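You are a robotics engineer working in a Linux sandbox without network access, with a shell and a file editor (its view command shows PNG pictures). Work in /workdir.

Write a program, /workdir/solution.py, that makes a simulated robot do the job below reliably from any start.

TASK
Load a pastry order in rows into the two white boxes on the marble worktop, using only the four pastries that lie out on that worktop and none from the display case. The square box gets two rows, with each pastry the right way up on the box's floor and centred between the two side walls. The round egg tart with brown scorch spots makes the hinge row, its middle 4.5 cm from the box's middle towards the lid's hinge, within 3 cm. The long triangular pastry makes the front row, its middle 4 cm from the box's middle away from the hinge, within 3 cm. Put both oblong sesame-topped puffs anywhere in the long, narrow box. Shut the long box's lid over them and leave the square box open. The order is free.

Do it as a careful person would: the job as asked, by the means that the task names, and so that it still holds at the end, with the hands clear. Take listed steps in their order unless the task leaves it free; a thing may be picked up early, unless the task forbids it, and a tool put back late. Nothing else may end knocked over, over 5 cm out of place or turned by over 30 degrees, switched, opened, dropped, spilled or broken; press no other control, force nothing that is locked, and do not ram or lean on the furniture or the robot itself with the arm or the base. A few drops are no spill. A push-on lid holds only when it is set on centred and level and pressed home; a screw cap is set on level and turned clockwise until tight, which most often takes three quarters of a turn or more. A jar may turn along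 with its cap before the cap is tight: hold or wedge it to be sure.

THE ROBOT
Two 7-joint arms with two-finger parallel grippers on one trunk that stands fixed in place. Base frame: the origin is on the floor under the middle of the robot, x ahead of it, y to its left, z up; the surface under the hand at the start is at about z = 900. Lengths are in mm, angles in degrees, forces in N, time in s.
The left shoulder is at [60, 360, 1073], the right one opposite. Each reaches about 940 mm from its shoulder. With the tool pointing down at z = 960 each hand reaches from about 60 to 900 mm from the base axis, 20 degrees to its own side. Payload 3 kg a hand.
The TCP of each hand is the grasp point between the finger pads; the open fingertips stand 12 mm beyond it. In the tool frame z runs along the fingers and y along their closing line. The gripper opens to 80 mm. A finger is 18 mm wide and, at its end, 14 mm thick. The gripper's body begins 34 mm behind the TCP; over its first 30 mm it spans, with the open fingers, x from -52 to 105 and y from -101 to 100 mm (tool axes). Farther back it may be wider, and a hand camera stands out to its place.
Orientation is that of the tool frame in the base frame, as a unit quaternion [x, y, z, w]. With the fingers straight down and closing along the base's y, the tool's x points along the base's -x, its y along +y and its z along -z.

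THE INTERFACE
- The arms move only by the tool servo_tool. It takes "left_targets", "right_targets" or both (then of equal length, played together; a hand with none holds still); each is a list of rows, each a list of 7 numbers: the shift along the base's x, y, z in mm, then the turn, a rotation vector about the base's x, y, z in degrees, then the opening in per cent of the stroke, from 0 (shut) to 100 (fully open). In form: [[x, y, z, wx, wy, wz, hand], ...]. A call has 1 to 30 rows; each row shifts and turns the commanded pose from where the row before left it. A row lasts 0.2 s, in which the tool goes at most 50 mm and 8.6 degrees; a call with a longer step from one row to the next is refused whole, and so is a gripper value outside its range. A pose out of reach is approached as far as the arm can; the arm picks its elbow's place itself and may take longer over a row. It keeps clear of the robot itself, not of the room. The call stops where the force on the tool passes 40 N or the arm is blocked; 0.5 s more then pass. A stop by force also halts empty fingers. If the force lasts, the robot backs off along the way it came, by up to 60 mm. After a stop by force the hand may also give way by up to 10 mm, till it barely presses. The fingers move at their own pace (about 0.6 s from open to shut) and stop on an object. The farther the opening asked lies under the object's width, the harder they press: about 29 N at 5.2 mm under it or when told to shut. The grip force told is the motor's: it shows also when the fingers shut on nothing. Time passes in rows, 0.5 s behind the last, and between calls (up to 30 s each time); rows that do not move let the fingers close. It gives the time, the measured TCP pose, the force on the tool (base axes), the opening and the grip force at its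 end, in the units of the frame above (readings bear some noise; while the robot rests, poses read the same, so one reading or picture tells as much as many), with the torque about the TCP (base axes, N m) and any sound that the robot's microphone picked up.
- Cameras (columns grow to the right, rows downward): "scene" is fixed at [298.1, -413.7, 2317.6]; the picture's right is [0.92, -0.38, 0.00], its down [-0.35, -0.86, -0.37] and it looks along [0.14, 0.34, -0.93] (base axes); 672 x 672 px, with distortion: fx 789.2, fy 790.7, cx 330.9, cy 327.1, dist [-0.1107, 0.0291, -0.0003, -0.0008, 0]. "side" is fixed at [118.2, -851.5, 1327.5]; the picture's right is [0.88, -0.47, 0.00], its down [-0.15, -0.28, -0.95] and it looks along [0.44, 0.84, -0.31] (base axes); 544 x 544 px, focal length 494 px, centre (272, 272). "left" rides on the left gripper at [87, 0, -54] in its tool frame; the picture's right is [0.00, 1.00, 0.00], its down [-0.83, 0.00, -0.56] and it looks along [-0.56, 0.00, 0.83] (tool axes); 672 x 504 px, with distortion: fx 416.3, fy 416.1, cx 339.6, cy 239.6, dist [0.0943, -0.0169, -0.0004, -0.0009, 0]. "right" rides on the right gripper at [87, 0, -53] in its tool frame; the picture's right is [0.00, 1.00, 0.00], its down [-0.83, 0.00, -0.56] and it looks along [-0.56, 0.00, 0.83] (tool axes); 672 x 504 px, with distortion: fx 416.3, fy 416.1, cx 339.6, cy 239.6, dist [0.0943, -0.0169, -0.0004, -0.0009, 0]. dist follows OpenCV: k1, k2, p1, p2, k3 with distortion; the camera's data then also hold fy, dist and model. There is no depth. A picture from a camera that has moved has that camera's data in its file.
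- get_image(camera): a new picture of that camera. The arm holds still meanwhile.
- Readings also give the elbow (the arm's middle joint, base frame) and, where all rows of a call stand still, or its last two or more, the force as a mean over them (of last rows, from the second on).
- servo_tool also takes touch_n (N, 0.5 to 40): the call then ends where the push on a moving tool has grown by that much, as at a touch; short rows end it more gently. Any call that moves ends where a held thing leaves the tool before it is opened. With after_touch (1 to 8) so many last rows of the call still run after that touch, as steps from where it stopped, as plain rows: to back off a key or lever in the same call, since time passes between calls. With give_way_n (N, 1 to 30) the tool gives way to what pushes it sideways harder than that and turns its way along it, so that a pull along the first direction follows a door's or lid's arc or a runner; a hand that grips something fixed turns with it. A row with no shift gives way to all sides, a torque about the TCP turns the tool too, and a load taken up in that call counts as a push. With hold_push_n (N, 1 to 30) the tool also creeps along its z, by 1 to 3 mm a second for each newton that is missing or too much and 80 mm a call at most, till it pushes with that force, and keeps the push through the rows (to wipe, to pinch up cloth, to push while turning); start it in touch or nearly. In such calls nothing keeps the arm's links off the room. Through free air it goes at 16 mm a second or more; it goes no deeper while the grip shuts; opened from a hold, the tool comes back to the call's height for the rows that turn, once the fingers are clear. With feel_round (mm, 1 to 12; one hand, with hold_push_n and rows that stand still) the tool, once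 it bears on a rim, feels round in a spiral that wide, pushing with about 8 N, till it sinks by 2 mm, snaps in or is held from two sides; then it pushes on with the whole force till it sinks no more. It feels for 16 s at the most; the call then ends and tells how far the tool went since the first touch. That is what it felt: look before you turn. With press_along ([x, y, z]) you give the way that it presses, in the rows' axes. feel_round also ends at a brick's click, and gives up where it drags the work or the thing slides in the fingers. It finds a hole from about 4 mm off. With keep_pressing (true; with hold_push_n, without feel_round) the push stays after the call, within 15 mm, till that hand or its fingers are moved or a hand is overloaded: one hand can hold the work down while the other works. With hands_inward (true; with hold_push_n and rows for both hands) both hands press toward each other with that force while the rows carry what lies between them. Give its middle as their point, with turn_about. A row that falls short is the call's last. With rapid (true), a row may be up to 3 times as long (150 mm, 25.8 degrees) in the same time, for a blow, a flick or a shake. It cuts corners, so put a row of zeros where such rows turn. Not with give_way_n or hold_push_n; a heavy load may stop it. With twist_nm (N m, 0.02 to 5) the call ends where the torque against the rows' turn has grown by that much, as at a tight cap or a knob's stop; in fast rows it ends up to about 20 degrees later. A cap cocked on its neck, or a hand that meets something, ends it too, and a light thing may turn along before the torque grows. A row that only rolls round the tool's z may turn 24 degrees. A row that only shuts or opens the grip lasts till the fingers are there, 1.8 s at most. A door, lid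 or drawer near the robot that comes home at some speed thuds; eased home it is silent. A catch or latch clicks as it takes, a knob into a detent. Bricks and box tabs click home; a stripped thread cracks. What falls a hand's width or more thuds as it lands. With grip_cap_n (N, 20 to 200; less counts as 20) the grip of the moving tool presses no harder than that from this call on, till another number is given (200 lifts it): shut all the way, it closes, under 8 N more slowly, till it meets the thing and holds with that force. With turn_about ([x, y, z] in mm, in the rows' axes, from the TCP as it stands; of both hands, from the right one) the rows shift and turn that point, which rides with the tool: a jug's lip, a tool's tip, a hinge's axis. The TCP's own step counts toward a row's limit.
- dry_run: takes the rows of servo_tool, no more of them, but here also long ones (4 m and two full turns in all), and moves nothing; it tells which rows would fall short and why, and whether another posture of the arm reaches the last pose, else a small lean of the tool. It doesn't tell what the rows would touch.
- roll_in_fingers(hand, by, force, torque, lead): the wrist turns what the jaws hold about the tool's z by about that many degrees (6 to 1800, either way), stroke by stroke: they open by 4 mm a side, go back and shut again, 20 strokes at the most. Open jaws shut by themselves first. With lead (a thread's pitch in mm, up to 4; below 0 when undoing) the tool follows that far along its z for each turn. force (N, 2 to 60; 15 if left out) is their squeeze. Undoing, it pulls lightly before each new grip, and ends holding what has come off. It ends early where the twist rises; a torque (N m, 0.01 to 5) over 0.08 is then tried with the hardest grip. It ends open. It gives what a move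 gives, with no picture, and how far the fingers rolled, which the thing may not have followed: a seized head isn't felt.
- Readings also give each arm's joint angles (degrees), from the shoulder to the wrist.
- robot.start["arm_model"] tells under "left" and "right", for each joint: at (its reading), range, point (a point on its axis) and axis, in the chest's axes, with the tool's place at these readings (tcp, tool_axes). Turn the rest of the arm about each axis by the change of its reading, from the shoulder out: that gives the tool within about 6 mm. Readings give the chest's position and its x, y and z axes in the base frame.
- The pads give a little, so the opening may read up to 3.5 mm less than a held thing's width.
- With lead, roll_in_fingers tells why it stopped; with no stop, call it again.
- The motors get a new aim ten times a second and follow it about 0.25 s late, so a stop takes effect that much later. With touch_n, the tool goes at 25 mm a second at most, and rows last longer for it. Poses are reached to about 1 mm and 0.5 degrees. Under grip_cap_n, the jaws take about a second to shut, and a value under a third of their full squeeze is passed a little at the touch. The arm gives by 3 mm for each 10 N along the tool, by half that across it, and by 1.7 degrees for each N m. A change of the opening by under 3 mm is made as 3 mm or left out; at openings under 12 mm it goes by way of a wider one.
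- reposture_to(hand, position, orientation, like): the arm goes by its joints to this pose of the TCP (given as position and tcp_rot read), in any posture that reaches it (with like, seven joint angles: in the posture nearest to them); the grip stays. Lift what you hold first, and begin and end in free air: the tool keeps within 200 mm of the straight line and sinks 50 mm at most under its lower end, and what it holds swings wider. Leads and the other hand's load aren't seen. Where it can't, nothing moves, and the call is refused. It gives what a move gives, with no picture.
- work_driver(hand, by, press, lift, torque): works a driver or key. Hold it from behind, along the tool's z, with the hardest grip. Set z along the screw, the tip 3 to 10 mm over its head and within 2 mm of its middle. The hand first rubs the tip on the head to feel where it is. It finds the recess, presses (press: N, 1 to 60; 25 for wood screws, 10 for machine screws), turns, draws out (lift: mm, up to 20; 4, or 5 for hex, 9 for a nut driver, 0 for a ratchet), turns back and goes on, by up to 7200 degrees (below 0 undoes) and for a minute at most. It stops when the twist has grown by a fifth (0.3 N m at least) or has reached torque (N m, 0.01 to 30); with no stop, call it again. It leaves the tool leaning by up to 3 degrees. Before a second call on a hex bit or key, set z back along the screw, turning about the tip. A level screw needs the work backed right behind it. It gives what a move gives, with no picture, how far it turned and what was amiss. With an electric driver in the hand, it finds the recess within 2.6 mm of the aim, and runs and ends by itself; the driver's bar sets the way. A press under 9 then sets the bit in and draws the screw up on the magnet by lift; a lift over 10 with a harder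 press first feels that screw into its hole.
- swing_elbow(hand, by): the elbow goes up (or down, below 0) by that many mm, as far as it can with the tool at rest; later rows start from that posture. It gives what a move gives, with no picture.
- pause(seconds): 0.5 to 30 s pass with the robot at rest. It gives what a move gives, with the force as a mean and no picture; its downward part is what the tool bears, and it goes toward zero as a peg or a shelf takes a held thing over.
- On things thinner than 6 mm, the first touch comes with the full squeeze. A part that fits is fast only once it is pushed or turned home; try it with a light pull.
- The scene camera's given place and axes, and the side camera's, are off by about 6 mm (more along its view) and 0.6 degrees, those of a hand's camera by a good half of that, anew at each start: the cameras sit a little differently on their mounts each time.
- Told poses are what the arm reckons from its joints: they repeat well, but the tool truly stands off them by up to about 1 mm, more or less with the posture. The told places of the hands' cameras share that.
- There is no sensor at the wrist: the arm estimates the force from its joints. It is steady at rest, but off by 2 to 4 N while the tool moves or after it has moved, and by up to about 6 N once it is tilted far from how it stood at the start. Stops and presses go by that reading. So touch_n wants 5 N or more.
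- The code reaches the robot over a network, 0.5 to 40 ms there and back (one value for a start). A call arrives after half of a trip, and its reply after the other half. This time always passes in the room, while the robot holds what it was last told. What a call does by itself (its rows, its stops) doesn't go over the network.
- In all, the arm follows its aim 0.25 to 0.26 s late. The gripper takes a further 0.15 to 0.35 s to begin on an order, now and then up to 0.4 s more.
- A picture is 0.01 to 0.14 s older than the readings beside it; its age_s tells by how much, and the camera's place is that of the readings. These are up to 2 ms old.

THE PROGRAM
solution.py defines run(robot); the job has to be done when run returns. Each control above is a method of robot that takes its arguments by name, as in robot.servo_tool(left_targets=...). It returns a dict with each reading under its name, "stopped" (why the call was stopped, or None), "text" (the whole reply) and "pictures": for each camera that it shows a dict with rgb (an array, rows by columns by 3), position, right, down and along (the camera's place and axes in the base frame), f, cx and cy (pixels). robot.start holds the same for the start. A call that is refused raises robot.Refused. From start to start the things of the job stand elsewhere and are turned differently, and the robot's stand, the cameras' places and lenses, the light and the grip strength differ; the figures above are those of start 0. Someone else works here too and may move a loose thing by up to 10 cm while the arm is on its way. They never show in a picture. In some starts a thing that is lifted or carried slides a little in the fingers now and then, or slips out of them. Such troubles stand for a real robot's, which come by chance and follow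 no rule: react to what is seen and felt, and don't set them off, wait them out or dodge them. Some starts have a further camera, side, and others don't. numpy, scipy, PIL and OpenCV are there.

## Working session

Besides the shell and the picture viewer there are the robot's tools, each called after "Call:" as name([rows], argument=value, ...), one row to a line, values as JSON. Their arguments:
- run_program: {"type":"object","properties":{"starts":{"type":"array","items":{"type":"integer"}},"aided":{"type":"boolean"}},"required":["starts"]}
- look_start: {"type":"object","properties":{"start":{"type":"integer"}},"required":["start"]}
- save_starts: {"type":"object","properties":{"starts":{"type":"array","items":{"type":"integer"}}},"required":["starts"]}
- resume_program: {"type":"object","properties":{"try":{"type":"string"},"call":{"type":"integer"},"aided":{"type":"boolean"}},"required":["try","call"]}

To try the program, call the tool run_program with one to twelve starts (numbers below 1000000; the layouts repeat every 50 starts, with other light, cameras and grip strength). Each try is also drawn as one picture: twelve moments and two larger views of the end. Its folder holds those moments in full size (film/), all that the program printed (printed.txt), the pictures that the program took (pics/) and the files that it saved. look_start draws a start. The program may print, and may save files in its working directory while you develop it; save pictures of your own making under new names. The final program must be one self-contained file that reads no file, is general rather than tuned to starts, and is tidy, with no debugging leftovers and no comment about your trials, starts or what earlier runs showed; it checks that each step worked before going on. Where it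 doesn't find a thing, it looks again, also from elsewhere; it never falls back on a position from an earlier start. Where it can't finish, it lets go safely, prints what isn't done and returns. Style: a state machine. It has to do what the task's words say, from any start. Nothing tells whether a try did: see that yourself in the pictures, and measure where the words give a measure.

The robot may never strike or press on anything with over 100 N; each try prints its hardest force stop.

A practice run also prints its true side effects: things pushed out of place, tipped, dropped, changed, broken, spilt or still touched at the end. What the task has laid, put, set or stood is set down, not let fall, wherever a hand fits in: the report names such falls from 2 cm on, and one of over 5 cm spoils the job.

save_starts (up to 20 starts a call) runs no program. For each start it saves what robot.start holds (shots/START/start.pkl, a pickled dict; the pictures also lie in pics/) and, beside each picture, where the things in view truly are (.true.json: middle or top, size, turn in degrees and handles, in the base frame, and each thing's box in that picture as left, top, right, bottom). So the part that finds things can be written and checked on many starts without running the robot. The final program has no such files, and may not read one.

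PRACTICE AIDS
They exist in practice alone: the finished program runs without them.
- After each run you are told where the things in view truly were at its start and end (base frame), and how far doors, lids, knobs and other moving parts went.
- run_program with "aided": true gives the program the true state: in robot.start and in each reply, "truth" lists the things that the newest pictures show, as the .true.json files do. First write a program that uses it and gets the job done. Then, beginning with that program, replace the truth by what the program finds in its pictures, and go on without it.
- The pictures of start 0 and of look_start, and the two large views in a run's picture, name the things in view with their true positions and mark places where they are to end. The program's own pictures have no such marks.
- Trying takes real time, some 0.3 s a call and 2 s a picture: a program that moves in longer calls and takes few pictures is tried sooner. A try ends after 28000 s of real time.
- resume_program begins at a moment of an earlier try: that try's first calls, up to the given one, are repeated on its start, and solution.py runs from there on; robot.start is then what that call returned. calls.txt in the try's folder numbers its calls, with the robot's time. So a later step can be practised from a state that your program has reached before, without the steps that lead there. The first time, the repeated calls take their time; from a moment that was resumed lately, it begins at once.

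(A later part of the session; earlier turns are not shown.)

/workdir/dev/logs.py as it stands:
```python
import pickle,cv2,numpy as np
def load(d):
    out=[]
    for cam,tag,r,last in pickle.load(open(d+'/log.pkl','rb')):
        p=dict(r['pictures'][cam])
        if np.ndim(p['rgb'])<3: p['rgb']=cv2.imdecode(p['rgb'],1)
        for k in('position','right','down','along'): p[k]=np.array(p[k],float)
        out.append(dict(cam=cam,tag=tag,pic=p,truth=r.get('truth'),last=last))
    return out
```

```bash
cd /workdir; cat src/g_job.py
```

```text
@dataclass
class Stroke:
    """A pass of the fingertips that moves a lid or a box."""
    cost: float
    arm: Arm
    poses: np.ndarray


def plan_stroke(arms, box, tips, slack, alongs, obstacles):
    """The stroke in which fingertips, side by side along the hinge, come down and pass points in a box's frame; or None."""
    strokes = []
    for arm, along, turn, lean in itertools.product(arms, alongs, (90, -90), (0, -15, -30, -45, 15, 30)):
        level = arm.wound(np.r_[box.at(along, 0), box.place[2] + turn, lean * turn / 90, 0])
        poses = [np.r_[tip, level[3:]] for tip in placed(np.add(tips, [along, 0, abs(lean) / 20]), box.place)]
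        poses = np.array([shifted(poses[0], 20 * (UP - tool_axes(level)[:, 2])), *poses])
        cost = tightness((arm.clearance(poses, STROKE_GAP, obstacles) + slack).min()) + (along / 30) ** 2 + abs(lean) / 10
        if cost < np.inf:
            strokes.append(Stroke(cost + arm.winding(level) ** 2 + norm(level[:3] - arm.shoulder) / 500, arm, poses))
    return min(strokes, key=lambda stroke: stroke.cost, default=None)


def plan_shutting(top, arms):
    """The stroke that sweeps the long box's lid down from behind, or None."""
    box = top.long
    sweep = [(box.lid, 16, 6)] + [(angle, 1.5, 0) for angle in np.linspace(box.lid, 0, 11)]
    tips = [box.hinge + np.array([0, -LID_LEVER, off]) @ spin((1, 0, 0), angle) + [0, 8, 10 + rise] for angle, off, rise in sweep]
    return plan_stroke(arms, box, tips, [-3] * (len(tips) - 1) + [8, 8], (0, -25, 25, -55, 55), top.obstacles(box))


def plan_drawing(top, arms, box, way):
    """The stroke that draws a box a little one way, given in its own frame, by the inside of a wall; or None."""
    around, goal = top.obstacles(box), box.drawn(way)
    in_the_way = box.covers(around - (goal - box.place), 8) & ~box.covers(around, 1)
    if in_the_way.any() or not top.supports(goal, 60):
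        return None
    contact = np.multiply(way, (box.half_length - STROKE_GAP / 2 - 17, box.half_depth - 11))
    tips = [(*(contact + np.multiply(way, far)), box.height) for far in (-9, DRAW, DRAW - 9)]
    return plan_stroke(arms, box, tips, [0, 0, 12, 12], (0,), top.obstacles())


# ---------------------------------------------------------------- the job

ORDER = (SESAME, SESAME, TRIANGLE, TART)
ROWS = {TART: 45.0, TRIANGLE: -42.0}
LID_LEVER, LID_SHUT, STROKE_GAP = 88.0, 4, 34.0
EASY, AWKWARD = 16, 24


class State(Enum):
    SURVEY = auto()
    MEASURE = auto()
    CHOOSE = auto()
    MAKE_ROOM = auto()
    APPROACH = auto()
    GRIP = auto()
    SLIDE = auto()
    CARRY = auto()
    SET_DOWN = auto()
    PUT_BACK = auto()
    RELEASE = auto()
    LOCATE = auto()
    SHUT = auto()
    SEE_LID = auto()
    CHECK = auto()
    RECOVER = auto()
    FINISH = auto()
    END = auto()


PATIENCE = {State.SURVEY: 5, State.CHOOSE: 50, State.CHECK: 4, State.RECOVER: 8}


class Job:
    """The state machine. Each state is a method that does one step, checks it and names the next state."""

    def __init__(self, robot):
        self.robot, self.top = robot, Worktop()
        self.arms = [Arm(robot, hand) for hand in HANDS]
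        self.views, self.trail, self.drawings, self.visits = [], [], [], Counter()
        self.move = self.load = self.failed = None
        self.box_in_doubt = False

    def run(self):
        state = State.SURVEY
        while state is not State.END:
            self.visits[state] += 1
            if self.visits[state] > PATIENCE.get(state, math.inf):
                state = State.FINISH
            try:
                state = getattr(self, state.name.lower())()
            except Exception as trouble:  # Whatever went wrong, the hands must still let go and come clear.
                print(f"{state.name}: {trouble}")
                self.failed, state = state, State.END if state is State.FINISH else State.RECOVER

    # ------------------------------------------------------------ moving

    def park(self, arm):
        if norm(arm.aim - arm.lookout(45)) > 20:
            if self.top.pastries:
                self.travel(arm, arm.lookout(45), alone=False)
            else:
                arm.swing(arm.lookout(45))

    def travel(self, arm, goal, alone=True):
        for other in self.arms:
            if alone and other is not arm:
                self.park(other)
        obstacles = self.top.obstacles()
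        for pose in self.top.route(arm, arm.aim, goal, obstacles)[1:]:
            arm.glide(pose, obstacles)

    def carrying_stops(self):
        """The poses at which a lifted pastry is looked at on its way; one comes just short of each box wall."""
        move = self.move
        start, goal = way_out(move.pick.pose)[2], way_out(move.put.pose, move.boxed)[2]
        way = between(self.top.route(move.pick.arm, start, goal, self.top.obstacles(move.pastry), self.load), 170, 90)
        stops = [shifted(move.pick.pose, 16 * UP), start]
        for leg in zip(way, way[1:]):
            poses = between(leg, 8, 90)
            near = np.any([box.covers(poses[:, :3], 55) for box in self.top.boxes], axis=0)
            stops += [pose for pose in poses[:-1][near[1:] > near[:-1]] if norm(pose - leg[0]) > 30] + [leg[1]]
        return stops

    def bring(self, pose):
        """Take the held pastry to a pose: exactly straight when low, and by the joints in free air."""
        arm = self.move.pick.arm
        if min(arm.aim[2], pose[2]) < TABLE + 65:
            arm.go(pose, GENTLE * 1.5)
        else:
            arm.glide(pose, self.top.obstacles(self.move.pastry), self.load)

    def sweep(self, stroke, touch):
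        """Make a stroke, easing into its last pose, and rise. Tells whether nothing stopped the fingertips."""
        arm, (entry, *poses) = stroke.arm, stroke.poses
        arm.jaws(STROKE_GAP)
        self.travel(arm, entry)
        stopped = any(arm.follow(pose, speed, touch) for pose, speed in zip(poses, [GENTLE] * (len(poses) - 1) + [8]))
        arm.go(arm.aim + 0.75 * (entry - poses[0]), BRISK)
        return not stopped

    def withdraw(self):
        """Set down what is held right where the hand is, and take both hands up out of the way."""
        if self.load:
            arm, self.load = self.move.pick.arm, None
            with suppress(self.robot.Refused):
                arm.lower(at_height(arm.aim, self.move.pick.pose[2] + FLOOR), GENTLE)
                arm.jaws(self.move.grip.release)
            self.move.pastry.expect(np.r_[arm.tcp[:2], self.move.pastry.place[2]])
        for arm in self.arms:
            with suppress(Trouble, self.robot.Refused):
                if arm.tcp[2] < TABLE + 65:
                    arm.jaws(min(arm.asked + 10, OPEN))
                    arm.follow(way_out(arm.aim)[2], GENTLE, 2 * TOUCH)
                self.park(arm)

    def setback(self, state):
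        """Note that the move failed, so that the next plan prefers another hold."""
        self.move.pastry.failures.append(self.move.pick)
        return state

    # ------------------------------------------------------------ looking

    def inspect(self, points, distances, views, lowest=TABLE):
        arm, pose = self.top.viewpoint(self.arms, points, distances, views, lowest)
        self.travel(arm, pose)
        arm.jaws(OPEN)
        return arm.look()

    def go_round(self, box, distances, lowest=TABLE):
        views = []
        for _ in range(3):
            views.append(self.inspect(placed(box.wire(0, 15)[0], box.place), distances, views, lowest))
        return views

    def measure_box(self, box, distances, lowest=TABLE):
        """Update a box's place from new views all round it. Gives the views."""
        views = self.go_round(box, distances, lowest)
        place, rating = box.fit(views, box.place, self.top.others(box))
        if rating < 0.35:
            place, rating = box.search(views, box.place - 250, box.place + 250, self.top.others(box))
        if rating < 0.25:
            raise Trouble(f"the {box.name} is not in sight")
        self.top.move_box(box, place)
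        return views

    def confirm_box(self, box, view, least=0.24):
        """Refine a box's place from one close view. Tells whether it stands about where it was thought to."""
        place, rating = box.fit([view], box.place, self.top.others(box), blurs=(2.0, 0.8), pull=0.003)
        if rating > 0.24:
            self.top.move_box(box, place)
        return rating > least

    def sight(self, pastry, view, within, least=0.35):
        """Update the pastry's place from a view. Tells whether it was there to be seen."""
        others = [p.place for p in self.top.pastries if p is not pastry]
        fits = [(*s.fit(form, pastry.place, within), s.weight, form)
                for s in silhouettes(view, self.top.boxes) for form in pastry.forms]
        fits = [fit for fit in fits if fit[1] > (least if fit[3] is pastry.form else 0.6)
                and math.dist(fit[0][:2], pastry.place[:2]) < within + 10
                and all(math.dist(fit[0][:2], other[:2]) > 30 for other in others)]
        if fits:
            place, _, weight, pastry.form = max(fits, key=lambda fit: min(fit[1], 1) + 0.15 * (fit[3] is pastry.form))
            pastry.see(place, weight)
        return bool(fits)

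    def glimpse(self, pastry, view):
        """Whether a view that shows too little of the pastry's outline at least has it where it should be."""
        skin = pastry.skin
        shown = view.shows(view.free, skin) & ~self.top.hides(skin, view.eye)
        return (shown & view.shows(view.baked, skin)).mean() > max(0.68 * shown.mean(), 0.1)

    def take_stock(self):
        """Find the pastries and the clutter in the views; what lies under the shut lid stays as it is."""
        covered = [p for p in self.top.pastries if self.lid_is_shut() and p.shape is SESAME]
        found = find_pastries(self.views, self.top.boxes, ORDER[len(covered):])
        for pastry, known in itertools.product(found, self.top.pastries):
            if norm(pastry.foot - known.foot) < 30:
                pastry.failures, pastry.set_down = known.failures, known.set_down
        self.top.pastries = covered + found
        self.top.chart(self.views)

    def holds_well(self, view):
        return self.move.pick.arm.holds() and self.load.track(view, self.top) and self.load.steady

    # ------------------------------------------------------------ progress

    def box_for(self, pastry):
        return self.top.long if pastry.shape is SESAME else self.top.square

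    def inside(self, pastry):
        return self.box_for(pastry).covers(pastry.foot, -15)

    def packed(self, pastry, within=None):
        if pastry.shape is SESAME:
            return self.inside(pastry)
        off = math.dist(pastry.place[:2], self.top.square.at(0, ROWS[pastry.shape])[:2])
        return off < (within or (18 if pastry.shape is TART else 11)) and not pastry.misturned

    def pending(self, pastry):
        """Whether to go on with a pastry; one that got into its box by falling is still to be set down properly."""
        return not (self.packed(pastry) and pastry.set_down) and not pastry.misturned and len(pastry.failures) < 12

    def lid_is_shut(self):
        return self.top.long.lid <= LID_SHUT

    def lid_is_due(self):
        puffs = sum(pastry.shape is SESAME and self.packed(pastry) for pastry in self.top.pastries)
        return puffs == ORDER.count(SESAME) and not self.lid_is_shut() and self.visits[State.SHUT] < 3

    def plan(self, pastries):
        """The next move for any of some pastries of one kind, or None."""
        planners, moves, nudge = [Planner(self.top, self.arms, pastry) for pastry in pastries], [], None
        for planner, pastry in zip(planners, pastries):
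            if self.inside(pastry) and not self.packed(pastry):
                nudge = planner.nudge(self.top.square.at(0, ROWS[pastry.shape]))
                if nudge and pastry.set_down:
                    return nudge
        for way in (Planner.direct, Planner.staging):
            if all(move.cost > EASY or self.inside(move.pastry) for move in moves):
                moves += filter(None, map(way, planners))
        return min(moves, key=lambda move: move.cost, default=nudge)

    def room_would_help(self, step, plan):
        """Whether drawing a box aside lets plan() give an easier step than an awkward or impossible one."""
        cost = step.cost if step else np.inf
        for box, way in itertools.product(self.top.boxes, ((0, -1), (1, 0), (-1, 0))):
            if cost > AWKWARD and box not in dict(self.drawings) and plan_drawing(self.top, self.arms, box, way):
                place = box.place
                self.top.move_box(box, box.drawn(way))
                step = plan()
                self.top.move_box(box, place)
                if step and step.cost < cost - 6:
                    self.drawings.append((box, way))
                    return True
        return False

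    # ------------------------------------------------------------ states

    def survey(self):
        """Look over the whole worktop from high up with both hands' cameras."""
        views, turn = {}, 7 * (self.visits[State.SURVEY] - 1)
        for arm in self.arms:
            self.park(arm)
            arm.jaws(OPEN)
        for arm in self.arms:
            views[arm] = arm.pan([arm.lookout(angle + turn) for angle in (-35, -5, 25, 55, 80 - turn)])
            if not arm.mount.any():
                arm.mount[0] = camera_shift(views[arm][:3])
        places = np.array([p.place[:2] for p in find_pastries(sum(views.values(), []), (), ORDER) + self.top.pastries])
        if len(places) == 0:
            raise Trouble("no pastry in sight")
        for arm in self.arms:
            poses = [arm.lookout(angle + turn, from_behind=True) for angle in (-35, -10, 15, 40, 65)]
            views[arm] += arm.pan([pose for pose in poses if norm(places - pose[:2]).min() < 300])
            arm.mount[1] += camera_turn(views[arm])
        self.views = sum(views.values(), [])
        for i, box in enumerate(self.top.boxes[:1 if self.lid_is_shut() else 2]):
            place, _ = box.search(self.views, places.min(0) - 250, places.max(0) + 350, self.top.boxes[:i])
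            if place is None:
                raise Trouble(f"the {box.name} is not in sight")
            box.place = place
        self.take_stock()
        return State.MEASURE

    def measure(self):
        """Take a closer look at the open boxes, and count the pastries."""
        for box in self.top.boxes[:1 if self.lid_is_shut() else 2]:
            self.views += self.measure_box(box, (300, 380), lowest=TABLE + 250)
        self.take_stock()
        self.views = []
        return State.CHOOSE if len(self.top.pastries) == len(ORDER) or self.visits[State.SURVEY] > 2 else State.SURVEY

    def choose(self):
        """Plan the next step: the puffs, the lid over them, the front row, and then the hinge row."""
        for shape in dict.fromkeys(ORDER):
            pastries = [p for p in self.top.pastries if p.shape is shape and self.pending(p)]
            self.move = self.plan(pastries)
            if pastries and self.room_would_help(self.move, partial(self.plan, pastries)):
                return State.MAKE_ROOM
            if self.move:
                return State.APPROACH
            if pastries and not any(arm.may_swivel for arm in self.arms):
                for arm in self.arms:
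                    arm.may_swivel = True
                return State.CHOOSE
            if self.lid_is_due():
                plan = partial(plan_shutting, self.top, self.arms)
                return State.MAKE_ROOM if self.room_would_help(plan(), plan) else State.SHUT
        return State.CHECK

    def make_room(self):
        """Draw a box aside a little, so that a lid is less in the way; no box is drawn twice."""
        box, way = self.drawings[-1]
        if self.sweep(plan_drawing(self.top, self.arms, box, way), TOUCH + 3):
            self.top.move_box(box, box.drawn(way))
        self.measure_box(box, (260, 320))
        return State.CHOOSE

    def approach(self):
        """Come down over the pastry in stages, each time looking whether it is where the hand is going."""
        move, arm, stage = self.move, self.move.pick.arm, 2
        planner = Planner(self.top, self.arms, move.pastry)
        self.travel(arm, way_out(move.pick.pose)[stage])
        arm.jaws(move.grip.wide)
        for _ in range(8):
            before, view = move.pick.pose, arm.look()
            seen = self.sight(move.pastry, view, *((110, 0.35) if stage == 2 else (20, 0.22))) or self.glimpse(move.pastry, view)
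            pick = seen and planner.pick(arm, move.grip, move.pick.hold, near=before)
            if not pick or norm(pick.pose - before) > (25 if stage == 2 else 8):
                arm.go(way_out(before)[2], BRISK)
                return self.setback(State.CHOOSE if seen else State.LOCATE)
            move.pick = pick
            stage -= norm(pick.pose - before) < 3 * stage
            arm.go(way_out(pick.pose)[max(stage, 1)], BRISK)
            if stage == 0:
                return State.GRIP if move.grip.means is Means.LIFT else State.SLIDE
        raise Trouble(f"the {move.pastry.shape.name} does not stay in one place")

    def grip(self):
        """Centre the pastry between the fingers, take hold of it and note how it looks there."""
        move, arm, pastry = self.move, self.move.pick.arm, self.move.pastry
        if not arm.lower(move.pick.pose, GENTLE):
            return self.setback(State.RELEASE)
        arm.jaws(move.grip.snug)
        seated = arm.wedge(move.grip.holding + pastry.oversize - 6 * (pastry.form is SESAME_ON_EDGE))
        if not seated or arm.pinch() < 0.6:
            pastry.oversize = np.clip(pastry.oversize + (-2 if seated else 1), -6, 3)
            return self.setback(State.RELEASE)
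        across = heading(arm.pose[3] + 90)
        foot = np.r_[pastry.place[:2], floor_at(pastry.place, self.top.boxes)]
        self.load = Load(pastry.form, foot + across * ((arm.tcp - foot) @ across), pastry.place[2], arm.look())
        self.trail, pastry.set_down = [move.pick.pose], False
        return State.CARRY

    def slide(self):
        """Push the pastry along, or draw it with the fingertips resting lightly on its top."""
        move, arm = self.move, self.move.pick.arm
        if move.grip.means is Means.DRAG:
            touch, ready = 2 * TOUCH, arm.lower(shifted(move.pick.pose, 11 * UP), GENTLE) and arm.bear_down(2.5, 18)
        else:
            touch, ready = TOUCH, arm.lower(move.pick.pose, GENTLE)
        if not ready or not arm.lower(at_height(move.put.pose, arm.aim[2]), GENTLE, touch):
            return self.setback(State.RELEASE)
        move.pastry.expect(move.put.place)
        if move.grip.means is Means.PUSH:
            arm.go(shifted(arm.aim, -move.grip.run_up(move.put.place)), GENTLE)
        return State.RELEASE

    def carry(self):
        """Lift the pastry and take it to over its new place, seeing on the way that it comes along."""
        move, arm = self.move, self.move.pick.arm
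        for i, pose in enumerate(self.carrying_stops()):
            if i > 0:
                if not self.holds_well(arm.look()):
                    return State.PUT_BACK
                self.trail.insert(0, arm.aim)
            move.pastry.expect(move.place_under((arm.aim + pose) / 2))
            self.bring(pose)
        return State.SET_DOWN

    def set_down(self):
        """Lower the pastry in two stages, allowing for where the box stands and how the fingers hold it now."""
        move, arm, box = self.move, self.move.pick.arm, self.box_for(self.move.pastry)
        move.pastry.expect(move.put.place)
        for rise in (30, 0):
            view = arm.look()
            if not self.holds_well(view):
                return State.PUT_BACK
            # One close view may show too little of a box; it is doubted only until it has been measured anew.
            moved = rise and move.boxed and not self.confirm_box(box, view, 0.16) and not move.pastry.failures
            pose = self.load.pose_for(move.pastry.place, floor_at(move.put.place, self.top.boxes), move.put.pose)
            self.trail.insert(0, arm.aim)
            arm.go(at_height(pose, arm.aim[2]), GENTLE)
            if moved or not arm.lower(shifted(pose, rise * UP), GENTLE):
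                self.box_in_doubt = move.boxed
                return State.PUT_BACK
        move.pastry.set_down = True
        return State.RELEASE

    def put_back(self):
        """Set down a pastry that cannot go on: close by if there is room, else back along the way it came."""
        move, arm = self.move, self.move.pick.arm
        planner, way = Planner(self.top, self.arms, move.pastry), []
        while arm.holds():
            if not way and len(self.trail) > 2 and not self.box_in_doubt:
                way = planner.landing(move, self.load)
            poses = way or self.trail
            pose = poses.pop(0)
            move.pastry.expect(move.place_under((arm.aim + pose) / 2))
            if not poses:
                arm.lower(shifted(pose, 3 * UP), GENTLE / 2)
                break
            self.bring(pose)
        move.pastry.oversize -= 0.6 * (move.pastry.oversize > -2)
        return self.setback(State.RELEASE)

    def release(self):
        """Open the fingers and rise clear of the pastry."""
        move, arm = self.move, self.move.pick.arm
        arm.jaws(move.grip.release)
        self.load = None
        if arm.tcp[2] < TABLE + 65:
            for pose in way_out(arm.aim, self.inside(move.pastry))[1:]:
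                arm.go(pose, BRISK)
        return State.LOCATE

    def locate(self):
        """See where the pastry lies now, from up to three sides, and whether its box has stayed put."""
        pastry, box, views = self.move.pastry, self.box_for(self.move.pastry), []
        if self.box_in_doubt:
            self.box_in_doubt = False
            self.measure_box(box, (260, 320))
        for distances in ((200, 260), (300, 380), (300, 380)):
            views.append(self.inspect(pastry.skin, distances, views))
            if self.inside(pastry) and len(views) == 1 and not self.confirm_box(box, views[0]):
                self.measure_box(box, (260, 320))
            if self.sight(pastry, views[-1], 130):
                stuck = self.move.grip.means is Means.DRAG and math.dist(pastry.place[:2], self.move.pick.place[:2]) < 10
                return self.setback(State.CHOOSE) if stuck else State.CHOOSE
        return State.SURVEY

    def shut(self):
        """Sweep the long box's lid down with the fingertips."""
        box = self.top.long
        if self.visits[State.SHUT] == 1:
            box.lid = box.raised_lid(self.measure_box(box, (220, 280)), self.top.others(box))
        stroke = plan_shutting(self.top, self.arms)
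        if not stroke:
            raise Trouble(f"no room for a hand behind the lid of the {box.name}")
        self.sweep(stroke, TOUCH + 3 * self.visits[State.SHUT])
        return State.SEE_LID

    def see_lid(self):
        """See from three sides how far down the long box's lid has gone."""
        box = self.top.long
        views = self.go_round(box, (220, 280))
        angle = box.lowered_lid(views)
        box.lid = box.raised_lid(views, self.top.others(box)) if angle is None else angle
        return State.CHOOSE

    def check(self):
        """Measure both rows in the square box once more."""
        rows = [p for p in self.top.pastries if p.shape in ROWS and self.packed(p)]
        views = self.measure_box(self.top.square, (260, 320))
        for pastry in rows:
            clearest = sorted(views, key=lambda view: self.top.hides(pastry.skin, view.eye).mean())
            if not any(self.sight(pastry, view, 60) for view in clearest):
                return State.SURVEY
        return State.FINISH if all(map(self.packed, rows)) else State.CHOOSE

    def recover(self):
        """After a fault, put back what is held, clear the hands and look at everything afresh."""
        if self.load and self.failed is not State.PUT_BACK:
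            return State.PUT_BACK
        self.withdraw()
        if self.failed in (State.SHUT, State.SEE_LID) and self.visits[State.SEE_LID] < 4:
            return State.SEE_LID
        return self.setback(State.SURVEY) if self.move else State.SURVEY

    def finish(self):
        self.withdraw()
        undone = Counter(ORDER) - Counter(p.shape for p in self.top.pastries if p.set_down and self.packed(p, within=28))
        for shape, count in undone.items():
            print(f"Not done: {count} {shape.name} not set down in its place.")
        if not self.lid_is_shut():
            print("Not done: the long box's lid is not shut.")
        return State.END


def run(robot):
    Job(robot).run()
```

```bash
cd /workdir; cat dev/env.py dev/plans.py dev/t_fallen.py; ls runs | tail -14; cat runs/077_start215/printed.txt
```

```text
import sys,glob,time;sys.path.insert(0,'/workdir/dev')
for f in sorted(glob.glob('/workdir/src/*.py')): exec(compile(open(f).read(),f,'exec'))
from logs import load;from layouts import start,truth;from mont import mont
np.set_printoptions(precision=2,suppress=True,linewidth=170)
cv2.setNumThreads(1)
def mkview(l,mount):
    h=l['cam'];la=l['last']
    v=View(l['pic'],np.array(la[h+'_position']),Rotation.from_quat(la[h+'_tcp_rot']).as_matrix(),la[h+'_finger_gap'],mount);v.tag=l['tag'];v.hand=h;v.truth=l['truth'];return v
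def views(d,cal=True):
    M={h:np.zeros(3) for h in HANDS}
    V=[mkview(l,M[l['cam']]) for l in load(d) if l['cam'] in HANDS]
    for h in HANDS:
        W=[v for v in V if v.hand==h and v.gap>78][:3]
        if W and cal: M[h][:]=calibrate(W)[0]
    return V
def tplace(s,name): return [np.array(t['centre'][:2]+[t['yaw']]) for t in truth(s) if t['name']==name]
DIRS={int(d.split('start')[1]):d for d in sorted(glob.glob('/workdir/data/01[23]*'))}
def show(v,gamma=0.8): return np.ascontiguousarray((255*(v.rgb[:,:,::-1]/255)**gamma).astype(np.uint8))
NAMES={SESAME:'sesame pork puff',TART:'portuguese egg tart',TRIANGLE:'curry puff'}
class Fake:
    def __init__(s,n): s.start=start(n)
def world(s):
    w=Worktop();w.square.place=tplace(s,'four-tart box')[0];w.long.place=tplace(s,'long puff box')[0]
    w.pastries=[Pastry(k,p) for k,n in NAMES.items() for p in tplace(s,n)]
    a=wrap(tplace(s,'curry puff')[0][2]+90,180);w.find_wall=lambda v:(a,(w.feet@heading(a)).min()+520);w.chart([])
    for p in tplace(s,'tongs'): w.clutter=np.vstack([w.clutter,placed(np.array([(x,y,z) for x in range(-135,136,10) for y in(-22,0,22) for z in(15,30)],float),p)])
    r=Fake(s);return w,[Arm(r,h) for h in HANDS]
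import pickle
def runviews(d):
    """views of a run with the dev wrapper, by call number"""
    d=d if '/' in d else '/workdir/runs/'+d
    L=pickle.load(open(d+'/views.pkl','rb'));F=sorted((f for f in glob.glob(d+'/pics/*.png') if '/000_' not in f),key=lambda f:int(f.split('/')[-1].split('_')[0]))
    out={}
    if len(F)!=len(L): print('pics',len(F),'views',len(L))
    for l,f in zip(L,F):
        out[l['n']]=Lazy(l,f)
    return out
class Lazy:
    def __init__(s,l,f): s.l=l;s.f=f;s.tag=l['tag'];s.truth=l['truth'];s.tcp=l['tcp'];s.n=l['n']
    def __call__(s):
        l=s.l;v=View(dict(l['pic'],rgb=np.ascontiguousarray(cv2.imread(s.f)[:,:,::-1])),l['tcp'],l['axes'],l['gap'],l['mount'] if l['mount'].ndim>1 else np.array([l['mount'],0*UP]));v.truth=l['truth'];v.tag=l['tag'];v.hand=l['hand'];v.n=l['n'];return v
def overlay(v):
    im=show(v);cv2.drawContours(im,outlines(v.baked),-1,(0,255,0),1);cv2.drawContours(im,cv2.findContours(v.free,cv2.RETR_LIST,1)[0],-1,(255,0,0),1);return im
exec(open('dev/env.py').read())
def desc(w,t):
    ob=w.obstacles(t.pastry);r=[t.pick.arm.clearance(q.pose[None],g,ob)[0] for q,g in((t.pick,t.grip.wide),(t.put,t.grip.release))]
    k='' if t.boxed else ' '+t.grip.means.name
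    if k: k+=str(round(norm((t.put.place-t.pastry.place)[:2])))
    return f"{t.pastry.shape.name[:3]}{k} {t.pick.arm.hand[0]}{t.pick.hold[0]}{'/%d'%t.pick.hold[1] if t.pick.hold[1] else ''} c{t.cost:.0f}"+(f"({r[0]:.0f},{r[1]:.0f})" if t.cost>14 else '')
def simulate(s,w):
    o=[];t0=time.time();job=Job(Fake(s));job.top=w
    for a in job.arms: a.aim=a.lookout(45)
    def go(arm,goal,gap,tag,load=None,without=None,park=True):
        for a in job.arms:
            if park and a is not arm and norm(a.aim-a.lookout(45))>20: go(a,a.lookout(45),a.gap,'park',park=False)
        arm.gap=gap;t=time.time()
        try:
            R=w.route(arm,arm.aim,goal,w.obstacles(without),load)
            if load and (R[:,2].max()>1030 or len(R)>4 or not all(w.supports(p,-20) for p in R[1:-1])): o.append(f'[{tag} n{len(R)} z{R[:,2].max():.0f} sup{all(w.supports(p,-20) for p in R[1:-1]):d}]')
        except Trouble: o.append(f'NOWAY {tag}')
        if time.time()-t>8: o.append(f'slow {tag} {time.time()-t:.0f}')
        arm.aim=goal
    def look(points,d):
        arm,pose=w.viewpoint(job.arms,points,d,[],TABLE);go(arm,pose,arm.gap,'look')
    try:
      for _ in range(14):
        st=job.choose();job.visits[st]+=1
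        if st is State.SHUT:
            k=plan_shutting(w,job.arms)
            if not k: o.append('NOSTROKE');w.long.lid=0;continue
            if k.cost>6: o.append(f'shut c{k.cost:.0f}')
            arm,P=k.arm,k.poses;go(arm,P[0],34,'shut');w.long.lid=0;arm.aim=shifted(P[-1],30*UP)
        elif st is State.MAKE_ROOM:
            box,way=job.drawings[-1];o.append(f'ROOM {box.name[:4]}{way}');k=plan_drawing(w,job.arms,box,way);arm,P=k.arm,k.poses;go(arm,P[0],34,'room');w.move_box(box,box.drawn(way));arm.aim=shifted(P[-1],50*UP)
        elif st is State.APPROACH:
            m=job.move;arm=m.pick.arm;n=m.pastry.shape.name[:3]
            if m.cost>14 or not m.boxed and not job.inside(m.pastry): o.append(desc(w,m))
            go(arm,way_out(m.pick.pose)[2],80,'to '+n)
            if m.grip.means is Means.LIFT:
                L=Load.__new__(Load);L.shape=m.pastry.shape;L.recognised=True;A=tool_axes(m.pick.pose);L.origin=(m.pastry.foot-m.pick.pose[:3])@A;L.axes=A.T@spin(UP,m.pastry.place[2])
                go(arm,way_out(m.put.pose,m.boxed)[2],m.grip.holding,'carry '+n,L,m.pastry)
            m.pastry.place=m.put.place;m.pastry.set_down=True;arm.aim=way_out(m.put.pose,job.inside(m.pastry))[2];arm.gap=m.grip.release;look(m.pastry.skin,(200,260))
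        elif st is State.CHOOSE: o.append('SWIVEL')
        else: break
    except Trouble as e: o.append(f'TROUBLE {e}')
    return ' | '.join(o)+f" {[p.shape.name for p in w.pastries if not job.packed(p)] or ''} {round(time.time()-t0)}"
if __name__=='__main__':
  for s in map(int,sys.argv[1:]): print(s,simulate(s,world(s)[0]),flush=True)
"""planner on pastries that lie close to a box: python dev/t_fallen.py KIND N SEED [override]"""
exec(open('dev/plans.py').read().split("if __name__")[0])
kind={'ses':SESAME,'egg':TART,'tri':TRIANGLE}[sys.argv[1]];rng=np.random.default_rng(int(sys.argv[3]))
if len(sys.argv)>4: exec(sys.argv[4])
bad=0
for it in range(int(sys.argv[2])):
    s=int(rng.integers(40));w,arms=world(s);job=Job(Fake(s));job.top=w
    p=[q for q in w.pastries if q.shape is kind][0]
    if kind is not SESAME:
        w.long.lid=0
        for q,x in zip([q for q in w.pastries if q.shape is SESAME],(-37,37)): q.place=np.r_[w.long.at(x,0)[:2],w.long.place[2]+90]
    if kind is TART:
        q=[q for q in w.pastries if q.shape is TRIANGLE][0];q.place=np.r_[w.square.at(0,-38)[:2],w.square.place[2]+180*rng.integers(2)]
    pl=Planner(w,job.arms,p);box=job.box_for(p);home=p.place.copy()
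    while True:
        place=np.r_[box.place[:2]+rng.uniform(-200,200,2),rng.uniform(0,360)]
        if any(b.covers(np.r_[place[:2],0],0) for b in w.boxes): continue
        if rod_distance(place[:2],home[:2],box.place[:2])>130: continue
        if 0<pl.elbow_room(place)<45: break
    p.place=place;t=time.time();m=job.plan([p]);job.move=m
    room=m is None and job.room_would_help([p])
    bad+=m is None and not room
    if m is None or m.cost>25: print(it,s,box.local(p.foot)[:2].round(),round(wrap(place[2]-box.place[2])),f'gap {pl.elbow_room(place):.0f}','sq',w.square.local(p.foot)[:2].round(),desc(w,m) if m else 'NONE '+'room'*int(room),f'{time.time()-t:.0f}s',flush=True)
print(sys.argv[1],'bad',bad)
076_start5
076_start8
077_start190
077_start191
077_start192
077_start193
077_start194
077_start195
077_start196
077_start197
077_start198
077_start199
077_start202
077_start215
Not done: 1 egg tart not set down in its place.
```

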